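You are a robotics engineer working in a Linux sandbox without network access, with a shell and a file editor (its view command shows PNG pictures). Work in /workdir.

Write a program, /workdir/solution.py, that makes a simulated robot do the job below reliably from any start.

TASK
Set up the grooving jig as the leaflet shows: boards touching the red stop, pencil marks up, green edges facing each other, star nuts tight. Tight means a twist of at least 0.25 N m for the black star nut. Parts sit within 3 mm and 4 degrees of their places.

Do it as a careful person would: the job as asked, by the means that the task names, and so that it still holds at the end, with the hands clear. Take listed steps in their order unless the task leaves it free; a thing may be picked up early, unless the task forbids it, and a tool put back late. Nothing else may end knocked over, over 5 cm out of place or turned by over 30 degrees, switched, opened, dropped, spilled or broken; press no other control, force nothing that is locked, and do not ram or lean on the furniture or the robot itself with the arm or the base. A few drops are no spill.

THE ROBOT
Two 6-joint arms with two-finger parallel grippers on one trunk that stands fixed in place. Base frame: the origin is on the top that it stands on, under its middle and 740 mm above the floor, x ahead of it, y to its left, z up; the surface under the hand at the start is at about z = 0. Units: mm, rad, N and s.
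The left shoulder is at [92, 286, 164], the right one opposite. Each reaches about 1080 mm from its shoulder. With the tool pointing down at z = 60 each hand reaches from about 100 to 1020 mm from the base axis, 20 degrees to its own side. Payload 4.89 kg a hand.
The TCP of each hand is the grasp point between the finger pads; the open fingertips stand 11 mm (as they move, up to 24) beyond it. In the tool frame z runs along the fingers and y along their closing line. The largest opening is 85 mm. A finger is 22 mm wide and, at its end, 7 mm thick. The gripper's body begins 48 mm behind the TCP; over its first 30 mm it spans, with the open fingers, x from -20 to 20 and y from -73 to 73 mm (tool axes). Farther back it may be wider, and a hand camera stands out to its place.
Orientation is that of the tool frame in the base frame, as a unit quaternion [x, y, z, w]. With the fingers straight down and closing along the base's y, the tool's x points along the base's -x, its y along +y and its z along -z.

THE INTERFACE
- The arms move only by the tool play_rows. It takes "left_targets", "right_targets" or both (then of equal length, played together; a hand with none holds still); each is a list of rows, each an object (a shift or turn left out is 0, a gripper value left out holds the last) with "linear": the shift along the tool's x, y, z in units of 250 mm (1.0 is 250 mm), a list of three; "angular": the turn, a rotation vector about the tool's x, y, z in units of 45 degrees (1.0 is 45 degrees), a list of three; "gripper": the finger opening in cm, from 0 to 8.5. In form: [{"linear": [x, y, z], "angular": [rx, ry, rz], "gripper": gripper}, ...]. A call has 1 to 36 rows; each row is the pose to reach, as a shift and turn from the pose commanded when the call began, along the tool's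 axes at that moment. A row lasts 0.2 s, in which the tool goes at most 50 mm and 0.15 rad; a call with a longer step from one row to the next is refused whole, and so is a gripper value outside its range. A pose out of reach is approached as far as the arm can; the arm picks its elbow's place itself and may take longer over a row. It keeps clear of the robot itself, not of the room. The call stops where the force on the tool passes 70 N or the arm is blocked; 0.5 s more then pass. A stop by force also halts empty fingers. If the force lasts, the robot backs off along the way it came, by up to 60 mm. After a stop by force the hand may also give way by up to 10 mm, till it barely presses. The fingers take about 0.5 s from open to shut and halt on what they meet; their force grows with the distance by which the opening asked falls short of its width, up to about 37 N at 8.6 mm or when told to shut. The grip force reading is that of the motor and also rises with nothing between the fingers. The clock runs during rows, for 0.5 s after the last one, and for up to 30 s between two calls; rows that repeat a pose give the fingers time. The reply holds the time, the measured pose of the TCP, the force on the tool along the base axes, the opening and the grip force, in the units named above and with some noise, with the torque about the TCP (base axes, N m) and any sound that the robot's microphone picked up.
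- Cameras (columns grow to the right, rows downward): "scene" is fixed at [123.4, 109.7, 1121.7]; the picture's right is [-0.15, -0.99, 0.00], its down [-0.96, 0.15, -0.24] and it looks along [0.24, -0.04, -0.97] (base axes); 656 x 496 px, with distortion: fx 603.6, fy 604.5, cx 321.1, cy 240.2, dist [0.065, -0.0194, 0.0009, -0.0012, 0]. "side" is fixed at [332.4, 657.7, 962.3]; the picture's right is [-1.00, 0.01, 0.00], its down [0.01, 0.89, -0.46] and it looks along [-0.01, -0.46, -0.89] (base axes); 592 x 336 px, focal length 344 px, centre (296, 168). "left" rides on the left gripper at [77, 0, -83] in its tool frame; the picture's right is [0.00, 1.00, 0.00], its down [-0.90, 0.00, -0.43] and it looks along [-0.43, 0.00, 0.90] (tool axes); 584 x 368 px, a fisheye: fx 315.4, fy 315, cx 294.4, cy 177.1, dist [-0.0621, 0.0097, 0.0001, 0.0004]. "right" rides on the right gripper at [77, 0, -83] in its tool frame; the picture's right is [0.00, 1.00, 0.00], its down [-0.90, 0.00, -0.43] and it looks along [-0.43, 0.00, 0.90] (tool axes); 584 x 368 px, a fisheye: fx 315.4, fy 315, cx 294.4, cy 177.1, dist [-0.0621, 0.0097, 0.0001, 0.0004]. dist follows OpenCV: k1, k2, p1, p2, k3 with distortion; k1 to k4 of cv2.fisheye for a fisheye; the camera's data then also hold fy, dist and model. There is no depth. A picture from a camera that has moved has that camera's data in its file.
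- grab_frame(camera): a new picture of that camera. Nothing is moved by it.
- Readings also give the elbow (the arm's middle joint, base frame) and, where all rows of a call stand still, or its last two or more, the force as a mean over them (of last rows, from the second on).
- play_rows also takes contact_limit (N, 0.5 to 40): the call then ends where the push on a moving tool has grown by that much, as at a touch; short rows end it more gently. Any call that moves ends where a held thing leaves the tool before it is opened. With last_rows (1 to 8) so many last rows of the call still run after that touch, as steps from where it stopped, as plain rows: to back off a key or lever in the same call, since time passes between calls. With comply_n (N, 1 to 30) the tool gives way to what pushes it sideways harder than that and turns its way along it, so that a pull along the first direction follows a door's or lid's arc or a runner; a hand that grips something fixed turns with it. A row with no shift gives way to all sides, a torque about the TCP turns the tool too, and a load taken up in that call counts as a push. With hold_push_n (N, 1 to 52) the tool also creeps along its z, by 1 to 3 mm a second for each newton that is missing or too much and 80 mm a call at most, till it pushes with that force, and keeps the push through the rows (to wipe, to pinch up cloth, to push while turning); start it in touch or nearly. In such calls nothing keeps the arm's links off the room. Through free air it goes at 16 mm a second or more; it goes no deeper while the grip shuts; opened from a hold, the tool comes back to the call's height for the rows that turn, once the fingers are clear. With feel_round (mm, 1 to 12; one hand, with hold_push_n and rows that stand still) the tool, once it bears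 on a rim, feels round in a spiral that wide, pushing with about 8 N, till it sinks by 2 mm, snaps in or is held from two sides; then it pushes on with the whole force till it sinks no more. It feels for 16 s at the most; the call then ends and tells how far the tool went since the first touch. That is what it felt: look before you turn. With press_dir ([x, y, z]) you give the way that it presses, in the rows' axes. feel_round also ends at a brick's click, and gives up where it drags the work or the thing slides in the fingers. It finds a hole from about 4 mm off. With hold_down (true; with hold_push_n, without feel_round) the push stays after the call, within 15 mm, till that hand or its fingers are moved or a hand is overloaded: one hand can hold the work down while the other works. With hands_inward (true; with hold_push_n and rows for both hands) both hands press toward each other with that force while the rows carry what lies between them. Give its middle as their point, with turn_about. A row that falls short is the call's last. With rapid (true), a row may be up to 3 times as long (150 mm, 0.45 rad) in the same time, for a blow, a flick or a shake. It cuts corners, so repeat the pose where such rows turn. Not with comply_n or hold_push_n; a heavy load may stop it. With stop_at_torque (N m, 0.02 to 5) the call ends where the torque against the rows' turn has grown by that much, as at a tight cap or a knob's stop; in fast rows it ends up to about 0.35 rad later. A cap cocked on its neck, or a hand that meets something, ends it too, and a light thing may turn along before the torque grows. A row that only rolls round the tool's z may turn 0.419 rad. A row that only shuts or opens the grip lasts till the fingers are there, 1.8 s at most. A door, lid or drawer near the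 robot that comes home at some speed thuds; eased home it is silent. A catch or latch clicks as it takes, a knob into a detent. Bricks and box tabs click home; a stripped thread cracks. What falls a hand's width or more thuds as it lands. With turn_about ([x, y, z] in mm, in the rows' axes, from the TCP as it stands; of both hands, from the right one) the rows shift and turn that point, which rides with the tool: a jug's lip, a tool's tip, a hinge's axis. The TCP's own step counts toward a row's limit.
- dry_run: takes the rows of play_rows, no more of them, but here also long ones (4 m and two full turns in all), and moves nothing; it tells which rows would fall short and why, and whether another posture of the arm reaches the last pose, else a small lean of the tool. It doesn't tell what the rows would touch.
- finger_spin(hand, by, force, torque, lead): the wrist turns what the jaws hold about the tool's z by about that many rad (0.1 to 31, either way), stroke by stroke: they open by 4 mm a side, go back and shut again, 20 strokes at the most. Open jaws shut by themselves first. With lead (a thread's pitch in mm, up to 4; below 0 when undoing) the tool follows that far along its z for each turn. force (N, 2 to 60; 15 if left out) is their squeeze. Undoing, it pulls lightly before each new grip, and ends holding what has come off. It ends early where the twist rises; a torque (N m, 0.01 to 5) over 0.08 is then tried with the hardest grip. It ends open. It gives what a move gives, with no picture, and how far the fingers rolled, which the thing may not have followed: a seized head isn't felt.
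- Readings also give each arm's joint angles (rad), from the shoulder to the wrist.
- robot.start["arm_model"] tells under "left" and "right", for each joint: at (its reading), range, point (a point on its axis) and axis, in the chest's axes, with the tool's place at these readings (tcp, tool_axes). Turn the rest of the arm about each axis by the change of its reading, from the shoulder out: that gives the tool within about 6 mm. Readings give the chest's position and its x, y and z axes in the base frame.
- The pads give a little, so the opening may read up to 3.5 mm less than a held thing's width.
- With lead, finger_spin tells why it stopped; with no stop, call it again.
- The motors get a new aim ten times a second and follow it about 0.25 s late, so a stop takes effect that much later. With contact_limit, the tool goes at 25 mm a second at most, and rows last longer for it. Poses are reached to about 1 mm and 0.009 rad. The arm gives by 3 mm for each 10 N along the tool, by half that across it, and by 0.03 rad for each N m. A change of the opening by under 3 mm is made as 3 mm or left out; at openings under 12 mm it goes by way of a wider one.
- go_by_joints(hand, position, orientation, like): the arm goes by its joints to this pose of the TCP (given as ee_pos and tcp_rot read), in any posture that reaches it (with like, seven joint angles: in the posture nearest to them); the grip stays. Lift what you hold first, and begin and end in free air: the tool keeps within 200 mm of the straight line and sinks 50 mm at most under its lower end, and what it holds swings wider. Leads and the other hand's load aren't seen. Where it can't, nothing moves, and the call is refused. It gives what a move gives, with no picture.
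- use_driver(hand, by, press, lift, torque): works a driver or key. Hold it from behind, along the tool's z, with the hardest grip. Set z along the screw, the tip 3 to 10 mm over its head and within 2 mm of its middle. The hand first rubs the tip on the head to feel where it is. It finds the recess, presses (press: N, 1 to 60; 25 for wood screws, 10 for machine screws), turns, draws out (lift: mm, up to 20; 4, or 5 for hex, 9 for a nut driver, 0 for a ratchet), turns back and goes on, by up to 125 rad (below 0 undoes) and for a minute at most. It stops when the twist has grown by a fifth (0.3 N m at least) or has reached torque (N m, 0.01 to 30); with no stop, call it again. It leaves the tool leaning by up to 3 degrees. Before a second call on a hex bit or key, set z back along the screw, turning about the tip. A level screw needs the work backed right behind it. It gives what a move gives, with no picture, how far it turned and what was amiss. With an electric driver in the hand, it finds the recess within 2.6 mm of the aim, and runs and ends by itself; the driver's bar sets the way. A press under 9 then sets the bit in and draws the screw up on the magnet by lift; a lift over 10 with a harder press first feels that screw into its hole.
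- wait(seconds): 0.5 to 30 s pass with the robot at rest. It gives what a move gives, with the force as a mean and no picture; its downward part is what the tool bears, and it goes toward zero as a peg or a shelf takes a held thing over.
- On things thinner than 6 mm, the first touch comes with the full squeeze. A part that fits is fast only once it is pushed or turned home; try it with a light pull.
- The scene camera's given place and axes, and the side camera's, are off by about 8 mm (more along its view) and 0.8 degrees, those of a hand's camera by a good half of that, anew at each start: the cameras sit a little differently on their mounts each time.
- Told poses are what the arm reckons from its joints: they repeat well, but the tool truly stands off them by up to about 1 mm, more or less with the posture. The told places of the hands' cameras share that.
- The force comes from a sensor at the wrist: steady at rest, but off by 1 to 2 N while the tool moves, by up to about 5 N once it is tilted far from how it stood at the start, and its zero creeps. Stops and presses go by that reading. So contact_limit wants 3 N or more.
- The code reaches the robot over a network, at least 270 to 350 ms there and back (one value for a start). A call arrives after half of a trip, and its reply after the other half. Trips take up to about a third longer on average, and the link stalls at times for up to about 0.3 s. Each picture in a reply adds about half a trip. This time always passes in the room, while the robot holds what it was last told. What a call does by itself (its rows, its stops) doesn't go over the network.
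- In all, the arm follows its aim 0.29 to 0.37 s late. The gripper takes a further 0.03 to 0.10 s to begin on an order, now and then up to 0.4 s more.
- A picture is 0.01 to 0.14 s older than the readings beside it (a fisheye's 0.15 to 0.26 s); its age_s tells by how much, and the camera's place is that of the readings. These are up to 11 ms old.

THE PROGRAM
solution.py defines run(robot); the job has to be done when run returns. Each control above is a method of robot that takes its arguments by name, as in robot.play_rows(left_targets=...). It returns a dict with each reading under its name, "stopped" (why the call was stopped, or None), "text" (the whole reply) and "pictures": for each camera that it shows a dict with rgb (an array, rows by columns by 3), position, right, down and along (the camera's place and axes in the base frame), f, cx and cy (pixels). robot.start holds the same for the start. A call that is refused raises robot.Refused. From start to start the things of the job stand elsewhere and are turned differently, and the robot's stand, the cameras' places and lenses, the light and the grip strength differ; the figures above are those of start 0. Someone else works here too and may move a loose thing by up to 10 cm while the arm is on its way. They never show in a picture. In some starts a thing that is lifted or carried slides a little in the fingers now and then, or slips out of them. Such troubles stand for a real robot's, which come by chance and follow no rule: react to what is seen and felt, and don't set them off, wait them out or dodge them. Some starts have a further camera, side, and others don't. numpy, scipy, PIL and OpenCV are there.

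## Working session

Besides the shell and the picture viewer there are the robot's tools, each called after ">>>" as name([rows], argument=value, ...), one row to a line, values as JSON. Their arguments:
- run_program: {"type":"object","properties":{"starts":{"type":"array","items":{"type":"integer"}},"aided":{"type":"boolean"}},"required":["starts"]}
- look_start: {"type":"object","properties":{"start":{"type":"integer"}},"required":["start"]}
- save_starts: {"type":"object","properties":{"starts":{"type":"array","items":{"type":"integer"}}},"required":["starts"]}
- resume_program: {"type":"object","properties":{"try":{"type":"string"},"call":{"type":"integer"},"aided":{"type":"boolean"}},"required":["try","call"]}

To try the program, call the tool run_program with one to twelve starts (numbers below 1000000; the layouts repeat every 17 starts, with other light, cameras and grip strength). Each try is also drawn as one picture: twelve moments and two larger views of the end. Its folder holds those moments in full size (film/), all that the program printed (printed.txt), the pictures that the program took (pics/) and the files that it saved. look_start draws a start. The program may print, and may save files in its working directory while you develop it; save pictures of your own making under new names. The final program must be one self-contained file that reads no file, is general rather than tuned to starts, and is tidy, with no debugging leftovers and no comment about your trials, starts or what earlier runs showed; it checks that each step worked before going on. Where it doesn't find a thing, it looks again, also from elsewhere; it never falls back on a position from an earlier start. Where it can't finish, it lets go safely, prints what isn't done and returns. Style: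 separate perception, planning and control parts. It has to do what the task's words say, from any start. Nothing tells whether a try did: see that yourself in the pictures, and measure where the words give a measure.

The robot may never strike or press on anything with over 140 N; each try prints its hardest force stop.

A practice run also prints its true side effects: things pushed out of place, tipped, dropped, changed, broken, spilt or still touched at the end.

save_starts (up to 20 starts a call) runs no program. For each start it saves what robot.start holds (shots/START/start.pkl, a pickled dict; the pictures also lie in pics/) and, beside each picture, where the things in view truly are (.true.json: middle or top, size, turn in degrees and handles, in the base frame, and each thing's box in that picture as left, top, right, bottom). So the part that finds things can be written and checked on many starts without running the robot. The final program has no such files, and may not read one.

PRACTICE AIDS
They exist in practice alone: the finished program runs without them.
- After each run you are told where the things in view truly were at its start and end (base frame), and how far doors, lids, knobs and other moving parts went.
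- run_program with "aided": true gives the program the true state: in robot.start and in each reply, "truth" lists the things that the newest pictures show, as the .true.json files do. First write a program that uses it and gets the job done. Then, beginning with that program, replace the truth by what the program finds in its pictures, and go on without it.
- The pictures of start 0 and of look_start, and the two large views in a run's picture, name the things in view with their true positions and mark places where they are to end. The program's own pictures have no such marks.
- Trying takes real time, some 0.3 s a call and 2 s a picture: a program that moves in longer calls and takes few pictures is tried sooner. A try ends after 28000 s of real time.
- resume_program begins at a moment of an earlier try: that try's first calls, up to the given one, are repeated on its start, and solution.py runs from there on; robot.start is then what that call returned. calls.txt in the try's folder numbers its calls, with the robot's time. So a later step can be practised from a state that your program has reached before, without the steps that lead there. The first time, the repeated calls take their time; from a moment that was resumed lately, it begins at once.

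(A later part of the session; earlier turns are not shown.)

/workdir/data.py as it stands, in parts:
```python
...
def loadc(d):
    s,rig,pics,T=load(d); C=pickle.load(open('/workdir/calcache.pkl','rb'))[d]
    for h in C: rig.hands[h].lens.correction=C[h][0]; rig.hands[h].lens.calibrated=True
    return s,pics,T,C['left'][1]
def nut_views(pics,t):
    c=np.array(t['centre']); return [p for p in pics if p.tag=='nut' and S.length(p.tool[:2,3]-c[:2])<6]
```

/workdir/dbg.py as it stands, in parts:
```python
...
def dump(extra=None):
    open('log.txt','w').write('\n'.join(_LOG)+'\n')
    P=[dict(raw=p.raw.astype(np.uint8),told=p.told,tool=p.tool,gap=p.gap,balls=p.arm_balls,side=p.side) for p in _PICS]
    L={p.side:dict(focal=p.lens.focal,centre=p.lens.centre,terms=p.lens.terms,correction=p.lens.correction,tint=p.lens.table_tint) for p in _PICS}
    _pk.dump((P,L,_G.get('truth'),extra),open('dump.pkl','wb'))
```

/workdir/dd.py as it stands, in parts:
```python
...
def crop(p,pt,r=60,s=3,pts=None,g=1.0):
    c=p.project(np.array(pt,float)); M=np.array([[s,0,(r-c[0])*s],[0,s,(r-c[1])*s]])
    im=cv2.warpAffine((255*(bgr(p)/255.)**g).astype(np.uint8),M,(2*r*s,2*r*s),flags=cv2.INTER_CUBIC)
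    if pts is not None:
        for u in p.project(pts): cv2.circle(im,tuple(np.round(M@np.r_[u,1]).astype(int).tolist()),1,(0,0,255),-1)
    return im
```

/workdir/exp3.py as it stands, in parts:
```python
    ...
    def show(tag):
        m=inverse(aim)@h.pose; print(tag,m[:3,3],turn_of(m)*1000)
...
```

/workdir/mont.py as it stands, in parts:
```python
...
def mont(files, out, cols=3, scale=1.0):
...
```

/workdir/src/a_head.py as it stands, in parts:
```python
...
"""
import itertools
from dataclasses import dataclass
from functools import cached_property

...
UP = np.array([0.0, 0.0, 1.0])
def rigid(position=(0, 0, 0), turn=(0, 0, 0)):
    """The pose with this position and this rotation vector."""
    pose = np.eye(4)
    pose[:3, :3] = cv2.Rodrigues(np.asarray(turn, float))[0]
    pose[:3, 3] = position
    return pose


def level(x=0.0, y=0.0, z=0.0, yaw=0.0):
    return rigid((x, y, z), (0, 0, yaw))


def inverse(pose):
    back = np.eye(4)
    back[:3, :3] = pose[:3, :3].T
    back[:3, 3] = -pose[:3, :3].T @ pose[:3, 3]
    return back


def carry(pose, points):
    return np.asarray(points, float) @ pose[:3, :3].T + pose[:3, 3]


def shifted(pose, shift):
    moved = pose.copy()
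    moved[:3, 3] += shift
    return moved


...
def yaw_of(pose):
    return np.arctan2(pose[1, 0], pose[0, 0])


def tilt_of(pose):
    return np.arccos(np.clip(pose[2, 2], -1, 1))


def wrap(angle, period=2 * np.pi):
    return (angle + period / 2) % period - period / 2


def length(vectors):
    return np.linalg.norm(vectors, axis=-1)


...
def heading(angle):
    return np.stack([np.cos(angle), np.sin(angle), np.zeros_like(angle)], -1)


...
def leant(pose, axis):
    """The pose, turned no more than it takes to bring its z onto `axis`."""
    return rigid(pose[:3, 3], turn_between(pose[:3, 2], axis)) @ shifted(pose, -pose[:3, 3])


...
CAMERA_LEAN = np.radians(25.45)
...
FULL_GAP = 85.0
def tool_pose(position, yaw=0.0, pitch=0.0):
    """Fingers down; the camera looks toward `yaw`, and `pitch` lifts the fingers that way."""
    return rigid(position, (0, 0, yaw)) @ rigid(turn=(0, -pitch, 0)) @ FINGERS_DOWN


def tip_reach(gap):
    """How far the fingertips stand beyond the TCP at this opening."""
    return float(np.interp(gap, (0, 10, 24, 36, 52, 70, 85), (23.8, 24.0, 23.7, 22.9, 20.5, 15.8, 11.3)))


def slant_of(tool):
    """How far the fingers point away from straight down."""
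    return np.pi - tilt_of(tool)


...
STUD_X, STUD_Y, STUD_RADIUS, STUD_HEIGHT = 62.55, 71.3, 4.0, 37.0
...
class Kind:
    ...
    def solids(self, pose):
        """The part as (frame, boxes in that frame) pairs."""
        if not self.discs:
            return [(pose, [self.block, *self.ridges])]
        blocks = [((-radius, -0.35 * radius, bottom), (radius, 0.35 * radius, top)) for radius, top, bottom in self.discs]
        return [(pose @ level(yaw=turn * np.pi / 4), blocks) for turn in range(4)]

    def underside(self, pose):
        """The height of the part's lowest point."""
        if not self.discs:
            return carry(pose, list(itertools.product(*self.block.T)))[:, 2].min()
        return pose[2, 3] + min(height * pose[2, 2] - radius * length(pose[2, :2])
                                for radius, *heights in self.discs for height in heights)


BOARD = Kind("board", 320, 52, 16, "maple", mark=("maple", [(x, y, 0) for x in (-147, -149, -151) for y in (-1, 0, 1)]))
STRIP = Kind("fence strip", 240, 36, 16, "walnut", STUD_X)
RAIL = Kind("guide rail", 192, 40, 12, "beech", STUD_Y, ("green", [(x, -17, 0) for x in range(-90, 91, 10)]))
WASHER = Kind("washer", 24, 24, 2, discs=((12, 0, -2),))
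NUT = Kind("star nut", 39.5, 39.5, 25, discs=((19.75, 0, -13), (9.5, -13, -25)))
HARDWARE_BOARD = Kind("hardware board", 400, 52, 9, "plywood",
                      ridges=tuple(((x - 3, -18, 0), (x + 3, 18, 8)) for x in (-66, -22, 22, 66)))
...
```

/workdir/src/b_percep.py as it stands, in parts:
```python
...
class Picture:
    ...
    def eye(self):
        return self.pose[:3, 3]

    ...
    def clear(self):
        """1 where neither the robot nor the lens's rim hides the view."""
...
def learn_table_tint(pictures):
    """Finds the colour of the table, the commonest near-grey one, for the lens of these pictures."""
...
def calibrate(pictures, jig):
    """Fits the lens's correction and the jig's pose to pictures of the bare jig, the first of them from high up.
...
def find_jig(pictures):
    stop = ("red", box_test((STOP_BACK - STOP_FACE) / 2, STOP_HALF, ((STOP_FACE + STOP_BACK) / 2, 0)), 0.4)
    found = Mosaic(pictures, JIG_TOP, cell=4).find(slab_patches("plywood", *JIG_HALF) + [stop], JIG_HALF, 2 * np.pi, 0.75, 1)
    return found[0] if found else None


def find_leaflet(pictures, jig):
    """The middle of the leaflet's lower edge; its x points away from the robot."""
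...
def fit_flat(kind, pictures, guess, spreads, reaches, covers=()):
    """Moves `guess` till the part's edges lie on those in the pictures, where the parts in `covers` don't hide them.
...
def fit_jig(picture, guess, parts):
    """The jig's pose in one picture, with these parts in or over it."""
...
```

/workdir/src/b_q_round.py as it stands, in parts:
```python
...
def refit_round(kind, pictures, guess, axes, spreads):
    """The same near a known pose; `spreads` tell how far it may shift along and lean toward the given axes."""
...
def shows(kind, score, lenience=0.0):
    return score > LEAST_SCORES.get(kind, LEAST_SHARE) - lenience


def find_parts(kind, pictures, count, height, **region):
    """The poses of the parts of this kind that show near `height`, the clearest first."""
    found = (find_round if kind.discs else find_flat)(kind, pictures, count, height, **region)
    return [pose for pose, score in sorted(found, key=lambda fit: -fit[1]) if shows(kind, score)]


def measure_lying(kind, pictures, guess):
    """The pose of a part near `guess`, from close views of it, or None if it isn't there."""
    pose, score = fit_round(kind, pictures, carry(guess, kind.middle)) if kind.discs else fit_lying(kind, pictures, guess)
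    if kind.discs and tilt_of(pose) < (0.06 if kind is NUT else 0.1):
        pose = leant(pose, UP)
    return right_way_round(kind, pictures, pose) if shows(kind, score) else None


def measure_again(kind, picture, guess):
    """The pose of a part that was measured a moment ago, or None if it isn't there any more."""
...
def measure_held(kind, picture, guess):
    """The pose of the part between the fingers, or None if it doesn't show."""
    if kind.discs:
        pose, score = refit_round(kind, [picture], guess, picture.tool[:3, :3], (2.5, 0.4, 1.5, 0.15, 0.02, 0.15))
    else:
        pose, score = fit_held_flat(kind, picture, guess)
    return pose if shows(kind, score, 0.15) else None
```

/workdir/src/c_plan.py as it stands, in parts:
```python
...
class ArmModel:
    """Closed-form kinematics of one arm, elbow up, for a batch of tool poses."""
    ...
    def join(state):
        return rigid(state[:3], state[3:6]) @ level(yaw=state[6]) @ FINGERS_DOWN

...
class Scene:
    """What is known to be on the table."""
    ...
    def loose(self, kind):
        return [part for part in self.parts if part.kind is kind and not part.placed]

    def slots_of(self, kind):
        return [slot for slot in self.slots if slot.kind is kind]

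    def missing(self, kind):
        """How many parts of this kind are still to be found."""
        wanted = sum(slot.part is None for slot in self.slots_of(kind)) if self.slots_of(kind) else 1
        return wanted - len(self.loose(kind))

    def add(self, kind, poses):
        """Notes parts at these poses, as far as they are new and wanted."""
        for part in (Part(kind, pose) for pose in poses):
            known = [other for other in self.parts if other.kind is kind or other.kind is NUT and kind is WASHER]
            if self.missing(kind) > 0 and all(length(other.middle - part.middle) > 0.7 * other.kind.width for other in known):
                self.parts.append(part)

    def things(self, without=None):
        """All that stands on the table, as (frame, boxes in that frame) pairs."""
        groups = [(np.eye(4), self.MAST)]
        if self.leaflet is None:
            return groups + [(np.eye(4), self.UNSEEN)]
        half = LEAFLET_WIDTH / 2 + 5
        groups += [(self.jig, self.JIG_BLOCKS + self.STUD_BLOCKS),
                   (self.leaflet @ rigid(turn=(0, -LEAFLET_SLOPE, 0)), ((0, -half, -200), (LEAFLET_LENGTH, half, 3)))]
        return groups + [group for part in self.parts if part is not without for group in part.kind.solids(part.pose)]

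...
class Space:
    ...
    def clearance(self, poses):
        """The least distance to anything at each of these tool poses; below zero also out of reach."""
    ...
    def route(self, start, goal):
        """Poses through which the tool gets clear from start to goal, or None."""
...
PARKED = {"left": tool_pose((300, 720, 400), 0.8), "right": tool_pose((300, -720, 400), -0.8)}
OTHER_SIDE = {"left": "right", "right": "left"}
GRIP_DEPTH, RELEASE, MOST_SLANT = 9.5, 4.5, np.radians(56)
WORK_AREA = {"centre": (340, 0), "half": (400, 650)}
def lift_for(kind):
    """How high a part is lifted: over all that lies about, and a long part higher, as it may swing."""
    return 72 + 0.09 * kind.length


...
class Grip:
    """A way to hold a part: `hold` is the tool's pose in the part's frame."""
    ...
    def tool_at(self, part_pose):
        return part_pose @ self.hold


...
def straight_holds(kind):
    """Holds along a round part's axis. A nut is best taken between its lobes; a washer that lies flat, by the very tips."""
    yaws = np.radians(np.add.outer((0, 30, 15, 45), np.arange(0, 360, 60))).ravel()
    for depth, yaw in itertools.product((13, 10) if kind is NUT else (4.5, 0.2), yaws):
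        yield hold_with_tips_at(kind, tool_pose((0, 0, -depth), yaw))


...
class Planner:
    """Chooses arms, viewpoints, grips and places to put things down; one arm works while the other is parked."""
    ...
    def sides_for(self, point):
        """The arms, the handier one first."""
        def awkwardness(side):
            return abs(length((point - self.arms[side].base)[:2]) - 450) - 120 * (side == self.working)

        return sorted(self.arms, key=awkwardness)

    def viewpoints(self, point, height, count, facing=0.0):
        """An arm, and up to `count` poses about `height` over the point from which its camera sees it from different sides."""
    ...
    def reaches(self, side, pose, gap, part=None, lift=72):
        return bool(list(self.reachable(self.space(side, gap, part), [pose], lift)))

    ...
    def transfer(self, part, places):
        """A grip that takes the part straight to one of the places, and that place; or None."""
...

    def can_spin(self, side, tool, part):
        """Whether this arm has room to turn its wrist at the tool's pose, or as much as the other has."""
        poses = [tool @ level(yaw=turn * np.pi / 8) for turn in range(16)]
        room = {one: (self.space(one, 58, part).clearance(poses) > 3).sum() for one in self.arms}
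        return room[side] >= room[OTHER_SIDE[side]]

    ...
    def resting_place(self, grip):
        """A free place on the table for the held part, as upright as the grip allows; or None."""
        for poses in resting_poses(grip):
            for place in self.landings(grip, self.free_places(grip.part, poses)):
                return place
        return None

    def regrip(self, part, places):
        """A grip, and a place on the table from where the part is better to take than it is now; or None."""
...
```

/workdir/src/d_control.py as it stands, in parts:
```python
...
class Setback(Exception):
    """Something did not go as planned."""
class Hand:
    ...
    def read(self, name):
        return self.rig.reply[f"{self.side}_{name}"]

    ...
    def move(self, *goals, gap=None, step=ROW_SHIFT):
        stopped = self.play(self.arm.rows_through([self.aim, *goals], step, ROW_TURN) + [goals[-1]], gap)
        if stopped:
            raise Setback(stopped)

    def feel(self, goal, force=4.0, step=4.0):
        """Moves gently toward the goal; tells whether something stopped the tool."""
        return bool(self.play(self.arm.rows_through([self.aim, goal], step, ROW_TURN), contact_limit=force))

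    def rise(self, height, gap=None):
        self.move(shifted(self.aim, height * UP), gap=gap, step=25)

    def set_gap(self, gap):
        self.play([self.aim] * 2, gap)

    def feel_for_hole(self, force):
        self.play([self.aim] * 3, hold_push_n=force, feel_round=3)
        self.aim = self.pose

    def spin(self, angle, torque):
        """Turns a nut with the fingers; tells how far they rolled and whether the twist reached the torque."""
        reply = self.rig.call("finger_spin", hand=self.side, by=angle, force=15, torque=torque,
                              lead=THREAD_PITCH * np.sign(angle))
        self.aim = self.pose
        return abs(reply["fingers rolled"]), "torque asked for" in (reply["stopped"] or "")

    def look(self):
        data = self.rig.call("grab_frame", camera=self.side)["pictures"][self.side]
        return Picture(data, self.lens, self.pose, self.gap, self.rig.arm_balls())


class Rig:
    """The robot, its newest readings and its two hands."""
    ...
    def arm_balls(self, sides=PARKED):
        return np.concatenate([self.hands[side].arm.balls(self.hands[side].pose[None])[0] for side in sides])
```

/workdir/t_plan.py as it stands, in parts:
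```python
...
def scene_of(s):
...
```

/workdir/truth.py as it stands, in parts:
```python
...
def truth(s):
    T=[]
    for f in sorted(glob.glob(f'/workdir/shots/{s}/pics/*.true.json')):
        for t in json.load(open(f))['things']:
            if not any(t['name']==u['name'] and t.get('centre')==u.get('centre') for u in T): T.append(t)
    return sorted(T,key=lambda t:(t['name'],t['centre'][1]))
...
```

```bash
cd /workdir && cat > src/e_job.py <<'E'


# ---------------------------------------------------------------------------- going about and looking

class Scout:
    """Takes the hands about without collisions, and keeps the scene up to date from their pictures."""

    OVERVIEWS = [((330, 470), (420, 150)), ((260, 420), (340, 90), (470, 300)), ((400, 540), (280, 260), (480, 60))]
    CALIBRATION_VIEWS = [((30, 0, 230), 0, -CAMERA_LEAN), ((-30, 0, 140), 0, 0), ((0, -30, 165), 1, 0), ((0, 20, 95), 1, 0),
                         ((0, 30, 165), -1, 0), ((0, -20, 95), -1, 0)]
    USUAL_HEIGHTS = {WASHER: 19.0, NUT: 18.0}

    def __init__(self, robot):
        self.rig, self.scene = Rig(robot), Scene()
        self.hands = self.rig.hands
        self.planner = Planner(self.scene, {side: hand.arm for side, hand in self.hands.items()})
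        self.overviews = itertools.cycle(self.OVERVIEWS)
        self.facings = itertools.cycle((0.0, 0.8, -0.8))
        self.lost_at, self.vacant = None, []

    def go(self, hand, goal, gap=None):
        grip = hand.grip
        load = grip.part.kind.solids(inverse(grip.hold)) if grip else ()
        space = self.planner.space(hand.side, max(hand.gap, gap or 0), grip and grip.part, load,
                                   self.rig.arm_balls([OTHER_SIDE[hand.side]]))
        way = space.route(hand.aim, goal)
        if way is None:
            raise Setback("there is no free way for the arm")
        hand.move(*way, gap=gap)

    def park(self, hand):
        if length((hand.pose - PARKED[hand.side])[:3, 3]) > 10:
            self.go(hand, PARKED[hand.side], FULL_GAP)

    def travel(self, hand, goal, gap=None):
        self.park(self.hands[OTHER_SIDE[hand.side]])
        self.planner.working = hand.side
        self.go(hand, goal, gap)

    def views(self, side, poses):
        """Pictures from those of the poses that this arm can get to."""
        pictures, space = [], self.planner.space(side, FULL_GAP)
        for pose in poses:
            if space.clearance([pose])[0] > 10:
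                self.travel(self.hands[side], pose, FULL_GAP)
                pictures.append(self.hands[side].look())
        return pictures

    def look_at(self, point, height, count, facing=0.0):
        return self.views(*self.planner.viewpoints(point, height, count, facing))

    def overview(self):
        """Pictures of the whole table, from other places than the last time."""
        spots, pictures = next(self.overviews), []
        for side in (self.planner.working, OTHER_SIDE[self.planner.working]):
            sign = 1 if side == "left" else -1
            own = self.views(side, [tool_pose((x, sign * y, 370), 0, -CAMERA_LEAN) for x, y in spots])
            if not self.hands[side].lens.calibrated:
                learn_table_tint(own)
            pictures += own
        return pictures

    def get_bearings(self):
        """Finds the jig and the leaflet, calibrates both cameras on the jig, and finds the loose parts."""
        for hand in self.hands.values():
            if hand.pose[2, 3] < 360:
                hand.move(shifted(hand.aim, (-60, 0, 50)))
        for hand in self.hands.values():
            self.park(hand)
        pictures = self.overview()
        jig = find_jig(pictures)
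        leaflet = None if jig is None else find_leaflet(pictures, jig)
        if leaflet is None:
            raise Setback("the jig and its leaflet are not to be seen")
        self.scene.jig, self.scene.leaflet, fits = jig, leaflet, []
        poses = [tool_pose(jig[:3, 3] * (1, 1, 0) + offset, turn * np.pi / 2, pitch) for offset, turn, pitch in self.CALIBRATION_VIEWS]
        for side in (self.planner.working, OTHER_SIDE[self.planner.working]):
            close = self.views(side, poses)
            fit, share = calibrate(close, jig) if len(close) > 2 else (jig, 0.0)
            if share < 0.5:
                raise Setback("the jig does not show clearly")
            fits.append(fit)
            pictures += close
        self.scene.jig = level(*np.mean([fit[:3, 3] for fit in fits], 0), yaw_of(sum(fits)))
        self.take_stock(pictures)

    def note_parts(self, kind, pictures, heights, region):
        for height in heights:
            if self.scene.missing(kind) > 0:
                count = 1 if kind is HARDWARE_BOARD else 10 if kind.discs else 4
                poses = find_parts(kind, pictures, count, self.USUAL_HEIGHTS.get(kind, kind.thickness) + height, **region)
                self.scene.add(kind, [pose for pose in poses if all(length((pose - gone)[:3, 3]) > 6 for gone in self.vacant)])

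    def take_stock(self, pictures):
        self.scene.parts, self.vacant = self.scene.placed, []
        for kind in (BOARD, STRIP, RAIL, HARDWARE_BOARD, NUT, WASHER):
            self.note_parts(kind, pictures, [0], WORK_AREA)

    def searches(self):
        """Yields pictures, and the region to search in them: where a part was lost, the whole table, then bit by bit."""
        facing = next(self.facings)
        if self.lost_at is not None:
            spot, self.lost_at = self.lost_at * (1, 1, 0), None
            yield self.look_at(spot, 230, 3, facing), {"centre": spot[:2], "half": (270, 270)}
        yield self.overview(), WORK_AREA
        for row, x in enumerate((480, 320, 160)):
            for y in np.linspace(-540, 540, 6)[::(-1) ** row]:
                yield self.look_at(np.array([x, y, 0.0]), 170, 2, facing), {"centre": (x, y), "half": (200, 200)}

    def search(self, kind):
        heights = (0, 18, 36) if kind is not WASHER else (0, -16, 14, 28)
        for pictures, region in self.searches():
            if pictures:
                self.note_parts(kind, pictures, heights, region)
            if self.scene.loose(kind):
                return
        self.vacant = []
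        raise Setback(f"no {kind.name} is to be found")

    def lose(self, part):
        """Forgets where the part is; returns the setback to raise."""
        self.scene.parts.remove(part)
        self.scene.vacate(part)
        self.lost_at = part.middle
        return Setback(f"the {part.kind.name} is not where it was")

    def examine(self, part):
        pictures = self.look_at(part.middle, 80 if part.kind.discs else 140, 2)
        pose = measure_lying(part.kind, pictures, part.pose) if pictures else None
        if pose is None:
            self.vacant.append(part.pose)
            raise self.lose(part)
        part.pose = pose

    def jig_in(self, picture, held=None):
        """The jig's pose as this picture shows it."""
        return fit_jig(picture, self.scene.jig, self.scene.placed + ([held] if held else []))

    def inspect(self):
        """Measures the flat parts in the jig from above; returns those that don't show."""
        jig, middle = self.scene.jig, self.scene.jig[:3, 3] * (1, 1, 0)
        yaw = wrap(yaw_of(jig) + np.pi / 2, np.pi)
        pose = tool_pose(middle + 30 * heading(yaw) + 190 * UP, yaw, -CAMERA_LEAN)
        pictures = next(filter(None, (self.views(side, [pose]) for side in self.planner.sides_for(middle))), None)
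        picture, = pictures or self.look_at(middle, 200, 1)
        seen, unseen = self.jig_in(picture) @ inverse(jig), []
        for part in (part for part in self.scene.placed if not part.kind.discs):
            above = [other for other in self.scene.placed if other.pose[2, 3] > part.pose[2, 3] + 7]
            pose = measure_placed(part.kind, picture, seen @ part.pose, above)
            if pose is None:
                unseen.append(part)
            else:
                part.pose = inverse(seen) @ pose
        return unseen


# ---------------------------------------------------------------------------- taking, putting and pushing

class Worker(Scout):
    """The robot's manual skills."""

    def take(self, grip):
        hand, part, kind = self.hands[grip.side], grip.part, grip.part.kind
        self.travel(hand, shifted(grip.tool_at(part.pose), lift_for(kind) * UP), grip.opening)
        for height in (28, None):
            pose = measure_again(kind, hand.look(), part.pose)
            if pose is None:
                raise self.lose(part)
            part.pose = pose
            if height:
                hand.move(shifted(grip.tool_at(pose), height * UP))
        goal = grip.tool_at(part.pose)
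        pinches = carry(grip.hold, tip_reach(kind.width) * UP)[2] > -1
        touched = hand.feel(shifted(goal, (-6 if pinches else 0) * UP))
        if hand.pose[2, 3] < goal[2, 3] + 2.5:
            if touched:
                hand.rise(0.3 + tip_reach(kind.width) - tip_reach(grip.opening))
            hand.set_gap(kind.width - 10)
            hand.grip = grip
        if not hand.holds:
            hand.grip = None
            hand.set_gap(grip.opening)
            self.planner.failed_grips.append(goal)
            raise Setback(f"the fingers did not get hold of the {kind.name}")
        grip.hold = inverse(part.pose) @ hand.pose
        hand.rise(lift_for(kind))
        self.measure_hold(hand)
        return hand

    @staticmethod
    def measure_hold(hand):
        """Finds how the part sits in the fingers now; returns the picture."""
        grip, picture = hand.grip, hand.look()
        pose = measure_held(grip.part.kind, picture, picture.tool @ inverse(grip.hold)) if hand.holds else None
        if pose is None:
            raise Setback(f"the {grip.part.kind.name} has slipped")
        grip.part.pose, grip.hold = pose, inverse(pose) @ picture.tool
        return picture

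    def carry_over(self, hand, place, least):
        """Carries the held part to at least this high over the place; tells how high it is."""
        kind = hand.grip.part.kind
        height = max(least, lift_for(kind) - kind.underside(place))
        self.travel(hand, shifted(hand.grip.tool_at(place), height * UP))
        return height

    def let_go(self, hand, pose, gap):
        part, hand.grip = hand.grip.part, None
        hand.set_gap(gap)
        part.pose = pose
        hand.rise(lift_for(part.kind))

    def set_down(self, hand, place):
        grip = hand.grip
        height = self.carry_over(hand, place, 40)
        with contextlib.suppress(Setback):
            self.measure_hold(hand)
        goal = grip.tool_at(place)
        if not hand.holds or not self.planner.reaches(hand.side, shifted(goal, 4 * UP), grip.part.kind.width + RELEASE, grip.part):
            raise Setback(f"the {grip.part.kind.name} has slipped")
        hand.move(shifted(goal, height * UP), shifted(goal, 30 * UP))
        hand.feel(shifted(goal, -3 * UP))
        self.let_go(hand, place, grip.opening)

    def line_up(self, hand, place, height, tolerance):
        """Holds the part `height` over a place in the jig's frame; returns the tool's pose with the part in that place."""
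        grip, kind = hand.grip, hand.grip.part.kind
        ends = [(sign * (kind.hole_offset or kind.length / 4), 0, 0) for sign in (-1, 1)]
        above = self.carry_over(hand, self.scene.jig @ place, height + 18)
        for _ in range(4):
            seen = self.jig_in(self.measure_hold(hand), grip.part) @ place
            if kind is NUT:
                self.hold_true(grip)
            miss = carry(grip.part.pose, ends) - carry(shifted(seen, height * UP), ends)
            if length(miss[:, :2]).max() < tolerance and abs(miss[:, 2]).max() < 1.5:
                return shifted(hand.aim, (grip.tool_at(seen) - hand.pose)[2, 3] * UP)
            goal = grip.tool_at(seen)
            if not self.planner.reaches(hand.side, shifted(goal, 5 * UP), kind.width + RELEASE, grip.part):
                raise Setback(f"the {kind.name} can't be fitted as it is held")
            hand.move(*[shifted(goal, stop * UP) for stop in sorted({above, height}, reverse=True)])
            above = height
        return goal

    @staticmethod
    def hold_true(grip):
        """A nut has to sit on the wrist's axis to be spun; what little it seems to lean is left out."""
        tool, middle = grip.tool_at(grip.part.pose), grip.part.middle
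        if slant_of(grip.hold) > np.radians(4) or length(carry(inverse(tool), middle)[:2]) > 1.6:
            raise Setback("the star nut sits askew in the fingers")
        pose = leant(grip.part.pose, -tool[:3, 2])
        grip.part.pose = shifted(pose, middle - carry(pose, NUT.middle))
        grip.hold = inverse(grip.part.pose) @ tool

    def lay(self, hand, place):
        goal = self.line_up(hand, place, 40, 1.2)
        hand.move(shifted(goal, 20 * UP))
        hand.feel(shifted(goal, -2 * UP))
        if hand.pose[2, 3] > goal[2, 3] + 4:
            raise Setback("something is in the way of the board")

    def slip_over_studs(self, hand, place):
        height = STUD_HEIGHT + 3 - hand.grip.part.kind.underside(place)
        for _ in range(3):
            goal = self.line_up(hand, place, height, 0.45)
            hand.feel(shifted(goal, (height - 7) * UP), step=2)
            if hand.pose[2, 3] > goal[2, 3] + height - 4.5:
                hand.feel_for_hole(8)
            hand.feel(shifted(hand.aim, (goal[2, 3] - 1 - hand.aim[2, 3]) * UP))
            if hand.holds and hand.pose[2, 3] < goal[2, 3] + 2.5:
                return
            hand.rise(goal[2, 3] + height + 10 - hand.aim[2, 3])
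        raise Setback(f"the {hand.grip.part.kind.name} does not go over the studs")

    def fingers_to(self, spot, gap):
        """Brings the fingertips, closing along the spot's y, over a spot in the jig's frame; returns the hand and its pose there."""
        poses = [self.scene.jig @ spot @ tool_pose((0, 0, tip_reach(gap)), yaw) for yaw in (0, np.pi)]
        for side, pose in itertools.product(self.planner.sides_for(poses[0][:3, 3]), poses):
            if self.planner.reaches(side, pose, gap):
                hand = self.hands[side]
                self.travel(hand, shifted(pose, 62 * UP), gap)
                return hand, self.jig_in(hand.look()) @ inverse(self.scene.jig) @ pose
        raise Setback("the fingers have no room")

    def push(self, start, travel, gap, force):
        """Sets the fingertips down at `start`, in the jig's frame, and pushes along its x; tells whether the force was met."""
        hand, pose = self.fingers_to(start, gap)
        way = (self.scene.jig @ start)[:3, 0]
        hand.move(shifted(pose, 18 * UP))
        if hand.feel(pose):
            raise Setback("the fingers met something")
        resisted = hand.feel(shifted(pose, travel * way), force, 2)
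        hand.move(shifted(hand.aim, -4 * way), shifted(hand.aim, 62 * UP - 4 * way))
        return resisted

    def press(self, spot):
        """Presses down on a spot in the jig's frame."""
        hand, pose = self.fingers_to(shifted(spot, 8 * UP), 0)
        hand.move(shifted(pose, 8 * UP))
        hand.feel(shifted(pose, -25 * UP), 12)
        hand.rise(70)

    def clear_hands(self):
        """Gets the hands up and empty again after a setback."""
        for hand in self.hands.values():
            if hand.grip and not hand.holds:
                part, hand.grip = hand.grip.part, None
                part.pose = hand.pose
                self.lose(part)
            if hand.pose[2, 3] < 130:
                hand.rise(130 - hand.pose[2, 3])
            if hand.grip:
                place = self.planner.resting_place(hand.grip)
                if place is None:
                    self.release(hand)
                else:
                    self.set_down(hand, place)

    def release(self, hand):
        """Lowers what the hand holds till it rests on something, and lets go."""
        part = hand.grip.part
        hand.feel(shifted(hand.aim, -hand.aim[2, 3] * UP))
        self.let_go(hand, hand.pose @ inverse(hand.grip.hold), hand.grip.opening)
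        self.lose(part)


# ======================================================================================
# The job
# ======================================================================================

TIGHTENING_TORQUE = 0.4
PATIENCE = 9


class Job:
    """The leaflet's steps, each checked before the next."""

    def __init__(self, robot):
        self.worker = Worker(robot)
        self.scene, self.planner = self.worker.scene, self.worker.planner

    def steps(self):
        fitters = {BOARD: self.lay_board, STRIP: self.fit_strip, RAIL: self.fit_rail, WASHER: self.fit_washer, NUT: self.fit_nut}
        steps = [("finding the jig and the parts", self.worker.get_bearings)]
        for kind, fitter in fitters.items():
            if kind is WASHER:
                steps.append(("bringing the boards up to the stop", self.square_boards))
            steps += [(f"{kind.name} {number}", partial(fitter, slot)) for number, slot in enumerate(self.scene.slots_of(kind), 1)]
        return steps + [("the last check", self.check_all)]

    def do(self):
        steps = self.steps()
        while steps and self.insist(*steps[0]):
            steps.pop(0)
        self.withdraw()
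        print("Not done: " + ", ".join(name for name, _ in steps) if steps else "The jig is set up.")

    def insist(self, name, step):
        """Tries a step till it works, taking stock of the table anew if it keeps failing."""
        for attempt in range(PATIENCE):
            try:
                if attempt:
                    self.worker.clear_hands()
                if attempt % 3 == 2 and self.scene.parts:
                    self.worker.take_stock(self.worker.overview())
                step()
                return True
            except Setback as setback:
                print(f"{name}: {setback}")
        return False

    def withdraw(self):
        with contextlib.suppress(Setback):
            self.worker.clear_hands()
        for hand in self.worker.hands.values():
            with contextlib.suppress(Setback):
                if hand.grip:
                    self.worker.release(hand)
                self.worker.park(hand)

    # ------------------------------------------------------------------------ fetching

    def fetch(self, slot, pose):
        """Takes a part for the slot in a grip that suits `pose`, in the jig's frame.

        Returns the hand and that pose, turned as suits the grip; or None once the slot is found filled."""
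        places = [self.scene.jig @ pose @ level(yaw=turn) for turn in slot.turns]
        for _ in range(8):
            if slot.part:
                return None
            if not self.scene.loose(slot.kind):
                self.worker.search(slot.kind)
            part = self.planner.handiest(self.scene.loose(slot.kind), places)
            self.worker.examine(part)
            if self.scene.adopt(part):
                continue
            plan = self.planner.transfer(part, places)
            if plan:
                return self.worker.take(plan[0]), inverse(self.scene.jig) @ plan[1]
            plan = self.planner.regrip(part, places)
            if plan is None:
                self.planner.failed_grips.clear()
                raise Setback(f"the fingers can't get at the {part.kind.name}")
            self.worker.set_down(self.worker.take(plan[0]), plan[1])
        raise Setback(f"the {slot.kind.name} does not come to lie well")

    def fill(self, slot, release, put):
        """Fetches a part, has `put` bring it to the pose `release` in the jig's frame, and lets it go there."""
        fetched = self.fetch(slot, release)
        if fetched:
            hand, place = fetched
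            put(hand, place)
            self.scene.occupy(slot, hand.grip.part)
            fall = (slot.pose - place)[2, 3] * UP
            self.worker.let_go(hand, self.scene.jig @ shifted(place, fall), slot.kind.width + RELEASE)

    def see_to(self, slot):
        """Checks from above that a flat part lies in its slot, and presses it down if it hangs on the studs."""
        for _ in range(3):
            if slot.part in self.worker.inspect():
                raise self.worker.lose(slot.part)
            if not self.scene.fits(slot.part, slot):
                self.scene.vacate(slot.part)
                raise Setback("it lies beside its place")
            lies = inverse(self.scene.jig) @ slot.part.pose
            ends = [lies @ level(x=sign * slot.kind.hole_offset * 0.55) for sign in (-1, 1)]
            higher = max(ends, key=lambda end: end[2, 3])
            if higher[2, 3] < slot.pose[2, 3] + 2:
                return
            self.worker.press(level(*higher[:3, 3], yaw_of(higher)))
        raise Setback("it does not lie flat")

    # ------------------------------------------------------------------------ the steps

    def lay_board(self, slot):
        """Lays a board a little off its place, where the fingers have room."""
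        self.fill(slot, shifted(slot.pose, (-8.5, 6.5 * np.sign(slot.pose[1, 3]), 0)), self.worker.lay)
        self.see_to(slot)

    def square_boards(self):
        """Pushes the boards together, clear of the strips' places, and up to the stop."""
        for attempt in range(4):
            self.worker.inspect()
            pushes = self.planner.squaring_pushes(0.8 if attempt < 3 else 1.5)
            if not pushes:
                return
            for slot, start, travel, gap in pushes:
                self.worker.push(start, travel, gap, 8)
                self.scene.note_push(slot, start, travel)
        raise Setback("the boards do not lie together at the stop")

    def fit_strip(self, slot):
        """A strip is let go above its place, as the boards leave no room for the inner finger."""
        if not slot.part:
            self.square_boards()
        self.fill(slot, shifted(slot.pose, (GRIP_DEPTH + 2) * UP), self.worker.slip_over_studs)
        self.see_to(slot)

    def fit_rail(self, slot):
        self.fill(slot, slot.pose, self.worker.slip_over_studs)
        self.see_to(slot)

    def fit_washer(self, slot):
        self.fill(slot, shifted(slot.pose, 5 * UP), self.worker.slip_over_studs)
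        self.see_on_stud(slot)

    def see_on_stud(self, slot):
        """Checks that a washer or nut sits on its stud; tells how far above its place it is."""
        part = slot.part
        pictures = self.worker.look_at(part.middle, 80, 2)
        pose = measure_on_stud(part.kind, pictures, self.scene.jig @ slot.pose) if pictures else None
        if pose is None:
            raise self.worker.lose(part)
        part.pose = pose
        if not self.scene.fits(part, slot):
            self.scene.vacate(part)
            raise Setback("it lies beside its stud")
        return (pose - self.scene.jig @ slot.pose)[2, 3]

    def fit_nut(self, slot):
        fetched = self.fetch(slot, slot.pose)
        if fetched:
            hand, place = fetched
            goal = self.worker.line_up(hand, place, 11, 0.45)
            if not hand.feel(shifted(goal, 2 * UP), step=2) or not hand.holds:
                raise Setback("the nut did not meet the stud")
            self.scene.occupy(slot, hand.grip.part)
            slot.part.pose, hand.grip = self.scene.jig @ place, None
        else:
            hand = self.fingers_round(slot)
        tight = self.screw_down(hand)
        hand.rise(50, 58)
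        if self.see_on_stud(slot) > 3.5:
            self.unscrew(slot)
            raise Setback("the nut did not run down the thread")
        if not tight:
            raise Setback("the nut is not tight")

    def fingers_round(self, slot):
        """Brings the open fingers round the nut that sits on this stud."""
        top = slot.pose[2, 3] + max(self.see_on_stud(slot), 0)
        hand, pose = self.worker.fingers_to(level(*slot.pose[:2, 3], top - 13 - tip_reach(NUT.width) + tip_reach(58)), 58)
        hand.move(shifted(pose, 20 * UP))
        if hand.feel(pose):
            raise Setback("the fingers met something")
        return hand

    @staticmethod
    def screw_down(hand):
        """Spins the nut till a fresh grip finds it tight."""
        turned = 0.0
        for _ in range(7):
            rolled, tight = hand.spin(31, TIGHTENING_TORQUE)
            turned += rolled
            if tight and rolled < 1 or turned > 55:
                return tight
        return False

    def unscrew(self, slot):
        hand, part = self.fingers_round(slot), slot.part
        for _ in range(3):
            if abs(hand.gap - NUT.width) > 5:
                hand.spin(-31, 2 * TIGHTENING_TORQUE)
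        if abs(hand.gap - NUT.width) < 5:
            self.scene.vacate(part)
            hand.grip = Grip(hand.side, part, next(straight_holds(NUT)), 58)

    def check_all(self):
        unseen = self.worker.inspect()
        for slot in self.scene.slots:
            shift, turn = self.scene.misfit(slot.part, slot)
            if slot.part in unseen or length(shift) > 3 or turn > np.radians(4):
                print(f"A {slot.kind.name} may be off its place.")


def run(robot):
    Job(robot).do()
E
python3 - <<'E'
s=open('/workdir/src/a_head.py').read()
s=s.replace("import itertools\n","import contextlib\nimport itertools\n").replace("import cached_property","import cached_property, partial")
open('/workdir/src/a_head.py','w').write(s)

s=open('/workdir/src/b_q_round.py').read()
s+='''

def measure_placed(kind, picture, guess, covers):
    """The pose of a flat part in the jig, under the parts in `covers`, or None if it doesn't show."""
    fits = [fit_flat(kind, [picture], guess, (3, 3, 1, 0.003, 0.01, 0.01), (5, 2.5, 2.5), covers)]
    if fits[0][1] < 0.7:
        fits.append(fit_flat(kind, [picture], guess, (8, 6, 6, 0.05, 0.05, 0.04), (16, 8, 4, 2.5), covers))
    pose, share = max(fits, key=lambda fit: fit[1])
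    return pose if shows(kind, share, 0.15) else None


def measure_on_stud(kind, pictures, place):
    """The pose of the washer or nut at this place or somewhat above, or None if it doesn't show."""
    pose, score = refit_round(kind, pictures, shifted(place, 2 * UP), np.eye(3), (2, 2, 8, 0.1, 0.1, 0.1))
    return pose if shows(kind, score, 0.1) else None
'''
open('/workdir/src/b_q_round.py','w').write(s)

s=open('/workdir/src/c_plan.py').read()
s=s.replace('''    def things(self, without=None):''','''    def occupy(self, slot, part):
        slot.part, part.placed = part, True

    def vacate(self, part):
        part.placed = False
        for slot in self.slots:
            slot.part = None if slot.part is part else slot.part

    def misfit(self, part, slot):
        """By what shift and what angle the part is off the slot."""
        off = inverse(self.jig @ slot.pose) @ part.pose
        turn = 0.0 if part.kind.discs else min(abs(wrap(yaw_of(off) - turn)) for turn in slot.turns)
        return off[:3, 3], np.hypot(turn, tilt_of(off))

    def fits(self, part, slot):
        """Whether the part lies in the slot, or so that pushing, pressing or screwing will get it there."""
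        shift, turn = self.misfit(part, slot)
        if part.kind is BOARD:
            return -22 < shift[0] < 2 and -4 < shift[1] * np.sign(slot.pose[1, 3]) < 15 and abs(shift[2]) < 3 and turn < 0.06
        sinks = part.kind.underside(inverse(self.jig) @ part.pose) < STUD_HEIGHT + (2 if part.kind is NUT else -1)
        return length(shift[:2]) < 2.5 and shift[2] > -3 and sinks and turn < (0.3 if part.kind.discs else 0.15)

    def adopt(self, part):
        """Counts a loose part as placed if it lies in an empty slot."""
        for slot in self.slots_of(part.kind):
            if slot.part is None and self.fits(part, slot):
                self.occupy(slot, part)
                break
        return part.placed

    def note_push(self, slot, start, travel):
        """Moves the slot's board to where a push along the x of `start` has brought it."""
        lies = inverse(self.jig) @ slot.part.pose
        axis = int(abs(start[1, 0]) > 0.5)
        lies[axis, 3] = slot.pose[axis, 3]
        slot.part.pose = self.jig @ (level(*lies[:3, 3]) if axis else lies)

    def things(self, without=None):''')
s=s.replace('''    def can_spin(self''','''    def handiest(self, parts, places):
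        """The part to take next: one that lies on top, that can go straight to its place, and that is near."""
        parts = sorted(parts, key=lambda part: length(part.middle - places[0][:3, 3]) - 100 * (part.middle[2] > 24))
        return next((part for plan in (self.transfer, self.regrip) for part in parts if plan(part, places)), parts[0])

    def squaring_pushes(self, slack):
        """(slot, start, travel, fingers' gap) of the pushes that the boards need, sideways first, in the jig's frame."""
        sideways, lengthways = [], []
        for slot, fence in zip(self.scene.slots_of(BOARD), self.scene.slots_of(STRIP)):
            lies, sign = inverse(self.scene.jig) @ slot.part.pose, np.sign(slot.pose[1, 3])
            edge = (sign * carry(lies, [(x * STRIP.length / 2, sign * BOARD.width / 2, 0) for x in (-1, 1)])[:, 1]).max()
            if edge > BOARD.width + slack and fence.part is None:
                sideways.append((slot, level(0, sign * (edge + 16), 4, -sign * np.pi / 2), edge + 5 - BOARD.width, 66))
            short = (slot.pose - lies)[0, 3]
            if short > slack:
                lengthways.append((slot, level(lies[0, 3] - BOARD.length / 2 - 17, slot.pose[1, 3], 4), short + 9, 0))
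        return sideways + lengthways

    def can_spin(self''')
s=s.replace("def note_push(self, slot, start, travel):","def note_push(self, slot, start):")
open('/workdir/src/c_plan.py','w').write(s)
s=open('/workdir/src/e_job.py').read()
s=s.replace("note_push(slot, start, travel)","note_push(slot, start)")
open('/workdir/src/e_job.py','w').write(s)
E
./build.sh; cat > t_plan2.py <<'E'
import sys
from t_plan import *
st=pickle.load(open('shots/0/start.pkl','rb'))
def f(p): return '(%d,%d y%d t%d)'%(*p[:2,3],np.degrees(yaw_of(p)),np.degrees(tilt_of(p)))
for s in range(17)[int(sys.argv[1])::2]:
    sc=scene_of(s); T=[t for t in truth(s) if t['centre'][1]<680]
    for p in sc.parts:
        t=min(T,key=lambda t:length(np.array(t['centre'][:2])-p.pose[:2,3])+50*(p.kind is HARDWARE_BOARD))
        if p.kind is NUT and t['tilt']:
            R=level(yaw=np.radians(t['yaw']))@rigid(turn=(0,np.radians(t['tilt']),0)); p.pose=shifted(R,t['centre']-carry(R,(0,0,-12.5)))
            p.pose=shifted(p.pose,max(0,-NUT.underside(p.pose))*UP)
    pl=Planner(sc,{k:ArmModel(st['arm_model'][k],st['chest position']) for k in('left','right')}); out=[]; t0=time.time()
    for slot in sc.slots:
        k=slot.kind
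        rel=shifted(slot.pose,{BOARD:(-8.5,6.5*np.sign(slot.pose[1,3]),0),STRIP:(0,0,11.5),WASHER:(0,0,5)}.get(k,(0,0,0)))
        places=[sc.jig@rel@level(yaw=t) for t in slot.turns]; o=''
        if not sc.loose(k): out.append('none'); continue
        for n in range(5):
            p=pl.handiest(sc.loose(k),places); plan=pl.transfer(p,places)
            if plan:
                sl=np.degrees(slant_of(plan[0].tool_at(p.pose)))
                o+=plan[0].side[0]+('/%d'%sl if sl>1 else '')+('' if plan[0].opening-k.width>15 else '.%d'%(plan[0].opening-k.width)); pl.working=plan[0].side; break
            plan=pl.regrip(p,places)
            if not plan: o+='FAIL'+f(p.pose); break
            g=plan[0]; o+='[%s%s s%d>%s s%d]'%(g.side[0],f(p.pose),np.degrees(slant_of(g.tool_at(p.pose))),f(plan[1]),np.degrees(slant_of(g.tool_at(plan[1])))); p.pose=plan[1]
        sc.occupy(slot,p); p.pose=sc.jig@(level(*rel[:2,3],16) if k is BOARD else slot.pose)
        if slot is sc.slots[1]:
            for _ in range(1):
              for sl_,start,travel,gap in pl.squaring_pushes(.8):
                ok=[a[0] for a in pl.arms for y in(0,np.pi) if pl.reaches(a,sc.jig@start@tool_pose((0,0,tip_reach(gap)),y),gap)]
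                if not ok: o+='NOPUSH'
                sc.note_push(sl_,start)
        out.append(o)
    print(s,'%.0fs'%(time.time()-t0),' '.join(out),flush=True)
E
export OMP_NUM_THREADS=1; timeout 550 python3 t_plan2.py 0 > /tmp/a.txt 2>&1 & timeout 550 python3 t_plan2.py 1 > /tmp/b.txt 2>&1; wait; cat /tmp/a.txt /tmp/b.txt
```

```text
0 7s l l l.12 l l r l l l l l l [r(462,-241 y-34 t179) s55>(476,-256 y-95 t86) s39][r(476,-256 y-95 t86) s55>(476,-256 y-145 t0) s31]r [r(226,-359 y172 t0) s11>(284,-320 y142 t0) s11]r
2 2s l l r l r r r r r FAIL(495,46 y-90 t0) l l r/13 r
4 1s r.12 l r l r r r r r r l r r r
6 3s l l r l r r r.6 r r r l r.12 l [l(452,-75 y7 t18) s11>(380,160 y180 t0) s6]l
8 5s r l l [l(134,-286 y170 t0) s14>(220,224 y0 t0) s14]l r r r r r r l/4 r [r(468,-215 y126 t49) s45>(444,-384 y-135 t0) s4]r FAIL(377,-282 y-14 t48)
10 5s l l r l r r r r r FAIL(507,-22 y-86 t0) r l l [r(191,-370 y-153 t0) s24>(284,-320 y177 t0) s24]r
12 2s l l l.6 [l(211,526 y-8 t0) s14>(316,448 y-45 t0) s14]l r r l l l l l/4 l r l
14 2s l l l l r l l l l FAIL(444,199 y-90 t0) l l r r
16 4s r l r.12 l r r r r r r l l l [r(178,-352 y32 t0) s24>(284,-320 y-27 t0) s24]r
1 6s l l r.6 l r [r(186,-538 y-169 t0) s30>(316,-544 y180 t0) s29]r r r r r r [r(463,-93 y34 t49) s0>(412,160 y180 t0) s49]r [r(239,-408 y90 t0) s11>(316,-416 y90 t0) s11]r FAIL(554,56 y87 t90)
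3 1s l l l l r l l l l l l l l l
5 3s r l r l r r r r r r l r r [r(202,-440 y89 t0) s24>(284,-512 y89 t0) s24]r
7 5s l l r l r r r r r r l [r(444,-135 y-175 t25) s24>(444,-416 y45 t0) s1]r FAIL(461,-268 y58 t46) FAIL(460,56 y-68 t47)
9 8s l l l [r(158,-237 y-10 t0) s0>(508,-448 y-90 t0) s0]r r [r(250,-351 y-175 t0) s14>(316,-384 y135 t0) s14]r r r r FAIL(395,46 y-90 t0) l r r [r(437,-132 y57 t49) s0>(380,-320 y-45 t0) s49]r
11 3s l l l l r r l l FAIL(503,24 y-92 t0) FAIL(508,156 y-92 t0) l l l l
13 3s l l l l r [r(209,-311 y-177 t0) s15>(252,-288 y-90 t0) s14]r r r r FAIL(509,107 y-89 t0) l l r l
15 7s r l [r(167,-305 y-6 t0) s14>(476,-448 y45 t0) s14]r [l(259,428 y-69 t0) s14>(316,416 y-90 t0) s14]l [r(243,-396 y170 t0) s14>(412,-416 y0 t0) s14]r [r(220,-498 y165 t0) s14>(316,-512 y180 t0) s14]r r r r r l/13 l r r
```

```bash
cd /workdir && cat t_nut.py | head -30; python3 - <<'E'
import pickle,numpy as np
from solution import *
np.set_printoptions(precision=1,suppress=True)
N=pickle.load(open('nutfits.pkl','rb')); print(type(N),len(N))
for x in (N.items() if isinstance(N,dict) else N):
    print(str(x)[:300]); break
E
```

```text
import data,dd,solution as S,numpy as np,time,pickle,sys
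from multiprocessing import Pool
def outline(pose,p):
    eye=S.carry(S.inverse(pose),p.eye)[None]; o=[]
    for d,e in((S.STAR,S.HUB),(S.HUB,S.STAR)):
        for pts,al,w in d.edges(eye):
            ok=((w*~e.hides(eye,pts))>0)[0]; o.append(pts.reshape(-1,3)[ok])
    return S.carry(pose,np.concatenate(o))
def job(d):
    s,pics,T,J=data.loadc(d); out=[]; rng=np.random.default_rng(s)
    for t in T:
        if 'star nut' in t['name']:
            v=data.nut_views(pics,t)
            if len(v)<2: continue
            t0=time.process_time(); near=np.array(t['centre'])+rng.normal(0,3,3)
            v=v[:2]; pose,sc=S.fit_nut(v,near+(0,0,3))
            c=S.carry(pose,(0,0,-12.5))
            out.append((s,t,pose,sc,c-t['centre'],time.process_time()-t0,dd.crop(v[1],t['centre'],55,2,outline(pose,v[1]),0.7),len(v)))
    return out
if __name__=='__main__':
    R=sum(Pool(2).map(job,data.RUNS),[]); ims=[]
    for s,t,pose,sc,e,dt,im,n in R:
        tl=np.degrees(S.tilt_of(pose)); print(s,n,'T%d'%t['tilt'],'%.1f'%tl,'sc%.2f'%sc,e.round(1),'%.1fs'%dt,'BAD' if abs(tl-t['tilt'])>6 or S.length(e)>3 else '')
        if t['tilt'] or abs(tl)>6: ims.append(im)
    dd.mont(ims[:15],'v/a.png',5); pickle.dump([r[:4] for r in R],open('nutfits.pkl','wb'))
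<class 'list'> 41
(1, {'name': 'black star nut', 'centre': [554.0, 44.0, 19.0], 'size': [39.0, 39.0, 25.0], 'yaw': 87.0, 'tilt': 90, 'foot_top_z': [-5.0, 43.0]}, array([[ -0.1,   0. ,   1. , 565.7],
       [ -1. ,  -0.3,  -0.1,  43.4],
       [  0.3,  -1. ,   0. ,  19.1],
       [  0. ,   0. ,   0. ,   1. ]]), np.flo
```

```bash
cd /workdir && python3 - <<'E'
s=open('t_plan2.py').read()
s=s.replace("    pl=Planner(","""    for p in sc.parts:
        if p.kind is HARDWARE_BOARD: p.pose[2,3]=9
        if p.kind is WASHER: p.pose[2,3]=19
        if p.kind is NUT:
            for s_,t,pose,_ in NF:
                if s_%17==s and length(carry(pose,(0,0,-12.5))-carry(p.pose,(0,0,-12.5)))<8 and t['tilt']: p.pose=pose
    pl=Planner(""").replace("def f(p)","NF=pickle.load(open('nutfits.pkl','rb'))\ndef f(p)")
s=s.replace("for s in range(17)[int(sys.argv[1])::2]:","for s in eval(sys.argv[1]):")
s=s.replace("o+='FAIL'+f(p.pose); break","o+='FAIL'+f(p.pose)+str(p.pose[:3,2]); pickle.dump((sc,p),open('/tmp/fail_%d_%d.pkl'%(s,p.pose[1,3]),'wb')); break")
open('t_plan2.py','w').write(s)
E
export OMP_NUM_THREADS=1; timeout 550 python3 t_plan2.py "[0,1,2,6,7]" > /tmp/a.txt 2>&1 & timeout 550 python3 t_plan2.py "[8,9,10,11,13,14,15]" > /tmp/b.txt 2>&1; wait; cat /tmp/a.txt /tmp/b.txt
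cat > /tmp/t.py <<'E'
import sys; sys.path.insert(0,'/workdir')
import data,dd,numpy as np
ims=[]
for d in data.RUNS:
    s,pics,T,J=data.loadc(d)
    for t in T:
        if 'star nut' in t['name'] and t['tilt']>20 and s in(1,7,8,9):
            v=data.nut_views(pics,t)
            if v: ims.append(dd.crop(v[0],t['centre'],130,1,None,0.7)); print(s,t['centre'],t['tilt'],np.degrees(data.S.yaw_of(v[0].tool)).round())
dd.mont(ims[:10],'/workdir/v/a.png',5)
E
python3 /tmp/t.py
```

```text
0 7s l l l.12 l l r l l l l l l.6 [r(462,-240 y-34 t179) s55>(476,-256 y-95 t86) s38][r(476,-256 y-95 t86) s55>(476,-256 y-145 t0) s31]r [r(226,-359 y172 t0) s11>(284,-320 y142 t0) s11]r
1 8s l l r.6 l r [r(186,-538 y-169 t0) s30>(316,-544 y180 t0) s29]r r r r r r [r(462,-102 y-146 t48) s24>(412,160 y-90 t0) s24]r [r(239,-408 y90 t0) s11>(316,-416 y90 t0) s11]r [r(565,43 y-94 t88) s11>(476,160 y168 t49) s27]l/49
2 1s l l r l r r r r r r l l r/15 r
6 1s l l r l r r r r r r l l/19 l.6 r
7 4s l l r l r r r r r r l l/24 [r(463,-273 y-64 t49) s34>(444,-416 y-46 t0) s14]r [r(465,66 y173 t46) s35>(476,160 y167 t0) s11]r
8 5s r l l [l(134,-286 y170 t0) s14>(220,224 y0 t0) s14]l r r r r r r l/3 r/47 r [r(482,-222 y-53 t48) s24>(412,-384 y-1 t0) s24]r
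9 6s l l l [r(158,-237 y-10 t0) s0>(508,-448 y-90 t0) s0]r r [r(250,-351 y-175 t0) s14>(316,-384 y135 t0) s14]r r r r r l l r [r(440,-140 y-79 t48) s12>(380,-320 y14 t0) s36]r
10 4s l l r l r r r r r r r l l [r(191,-370 y-153 t0) s24>(284,-320 y177 t0) s24]r
11 1s l l l l r r l l l l l l l l
13 3s l l l l r [r(209,-311 y-177 t0) s15>(252,-288 y-90 t0) s14]r l l l l l l r l
14 1s l l l l r l l l l l l l r r
15 7s r l [r(167,-305 y-6 t0) s14>(476,-448 y45 t0) s14]r [l(259,428 y-69 t0) s14>(316,416 y-90 t0) s14]l [r(243,-396 y170 t0) s14>(412,-416 y0 t0) s14]r [r(220,-498 y165 t0) s14>(316,-512 y180 t0) s14]r r r r r l/13 l r r
1 [554.0, 44.0, 19.0] 90 180.0
1 [456.0, -99.0, 15.0] 49 -180.0
7 [457.0, 65.0, 15.0] 47 -180.0
7 [457.0, -276.0, 15.0] 46 180.0
7 [450.0, -135.0, 15.0] 25 -180.0
8 [369.0, -280.0, 15.0] 48 -180.0
8 [474.0, -223.0, 15.0] 49 180.0
9 [432.0, -140.0, 15.0] 49 -180.0
```

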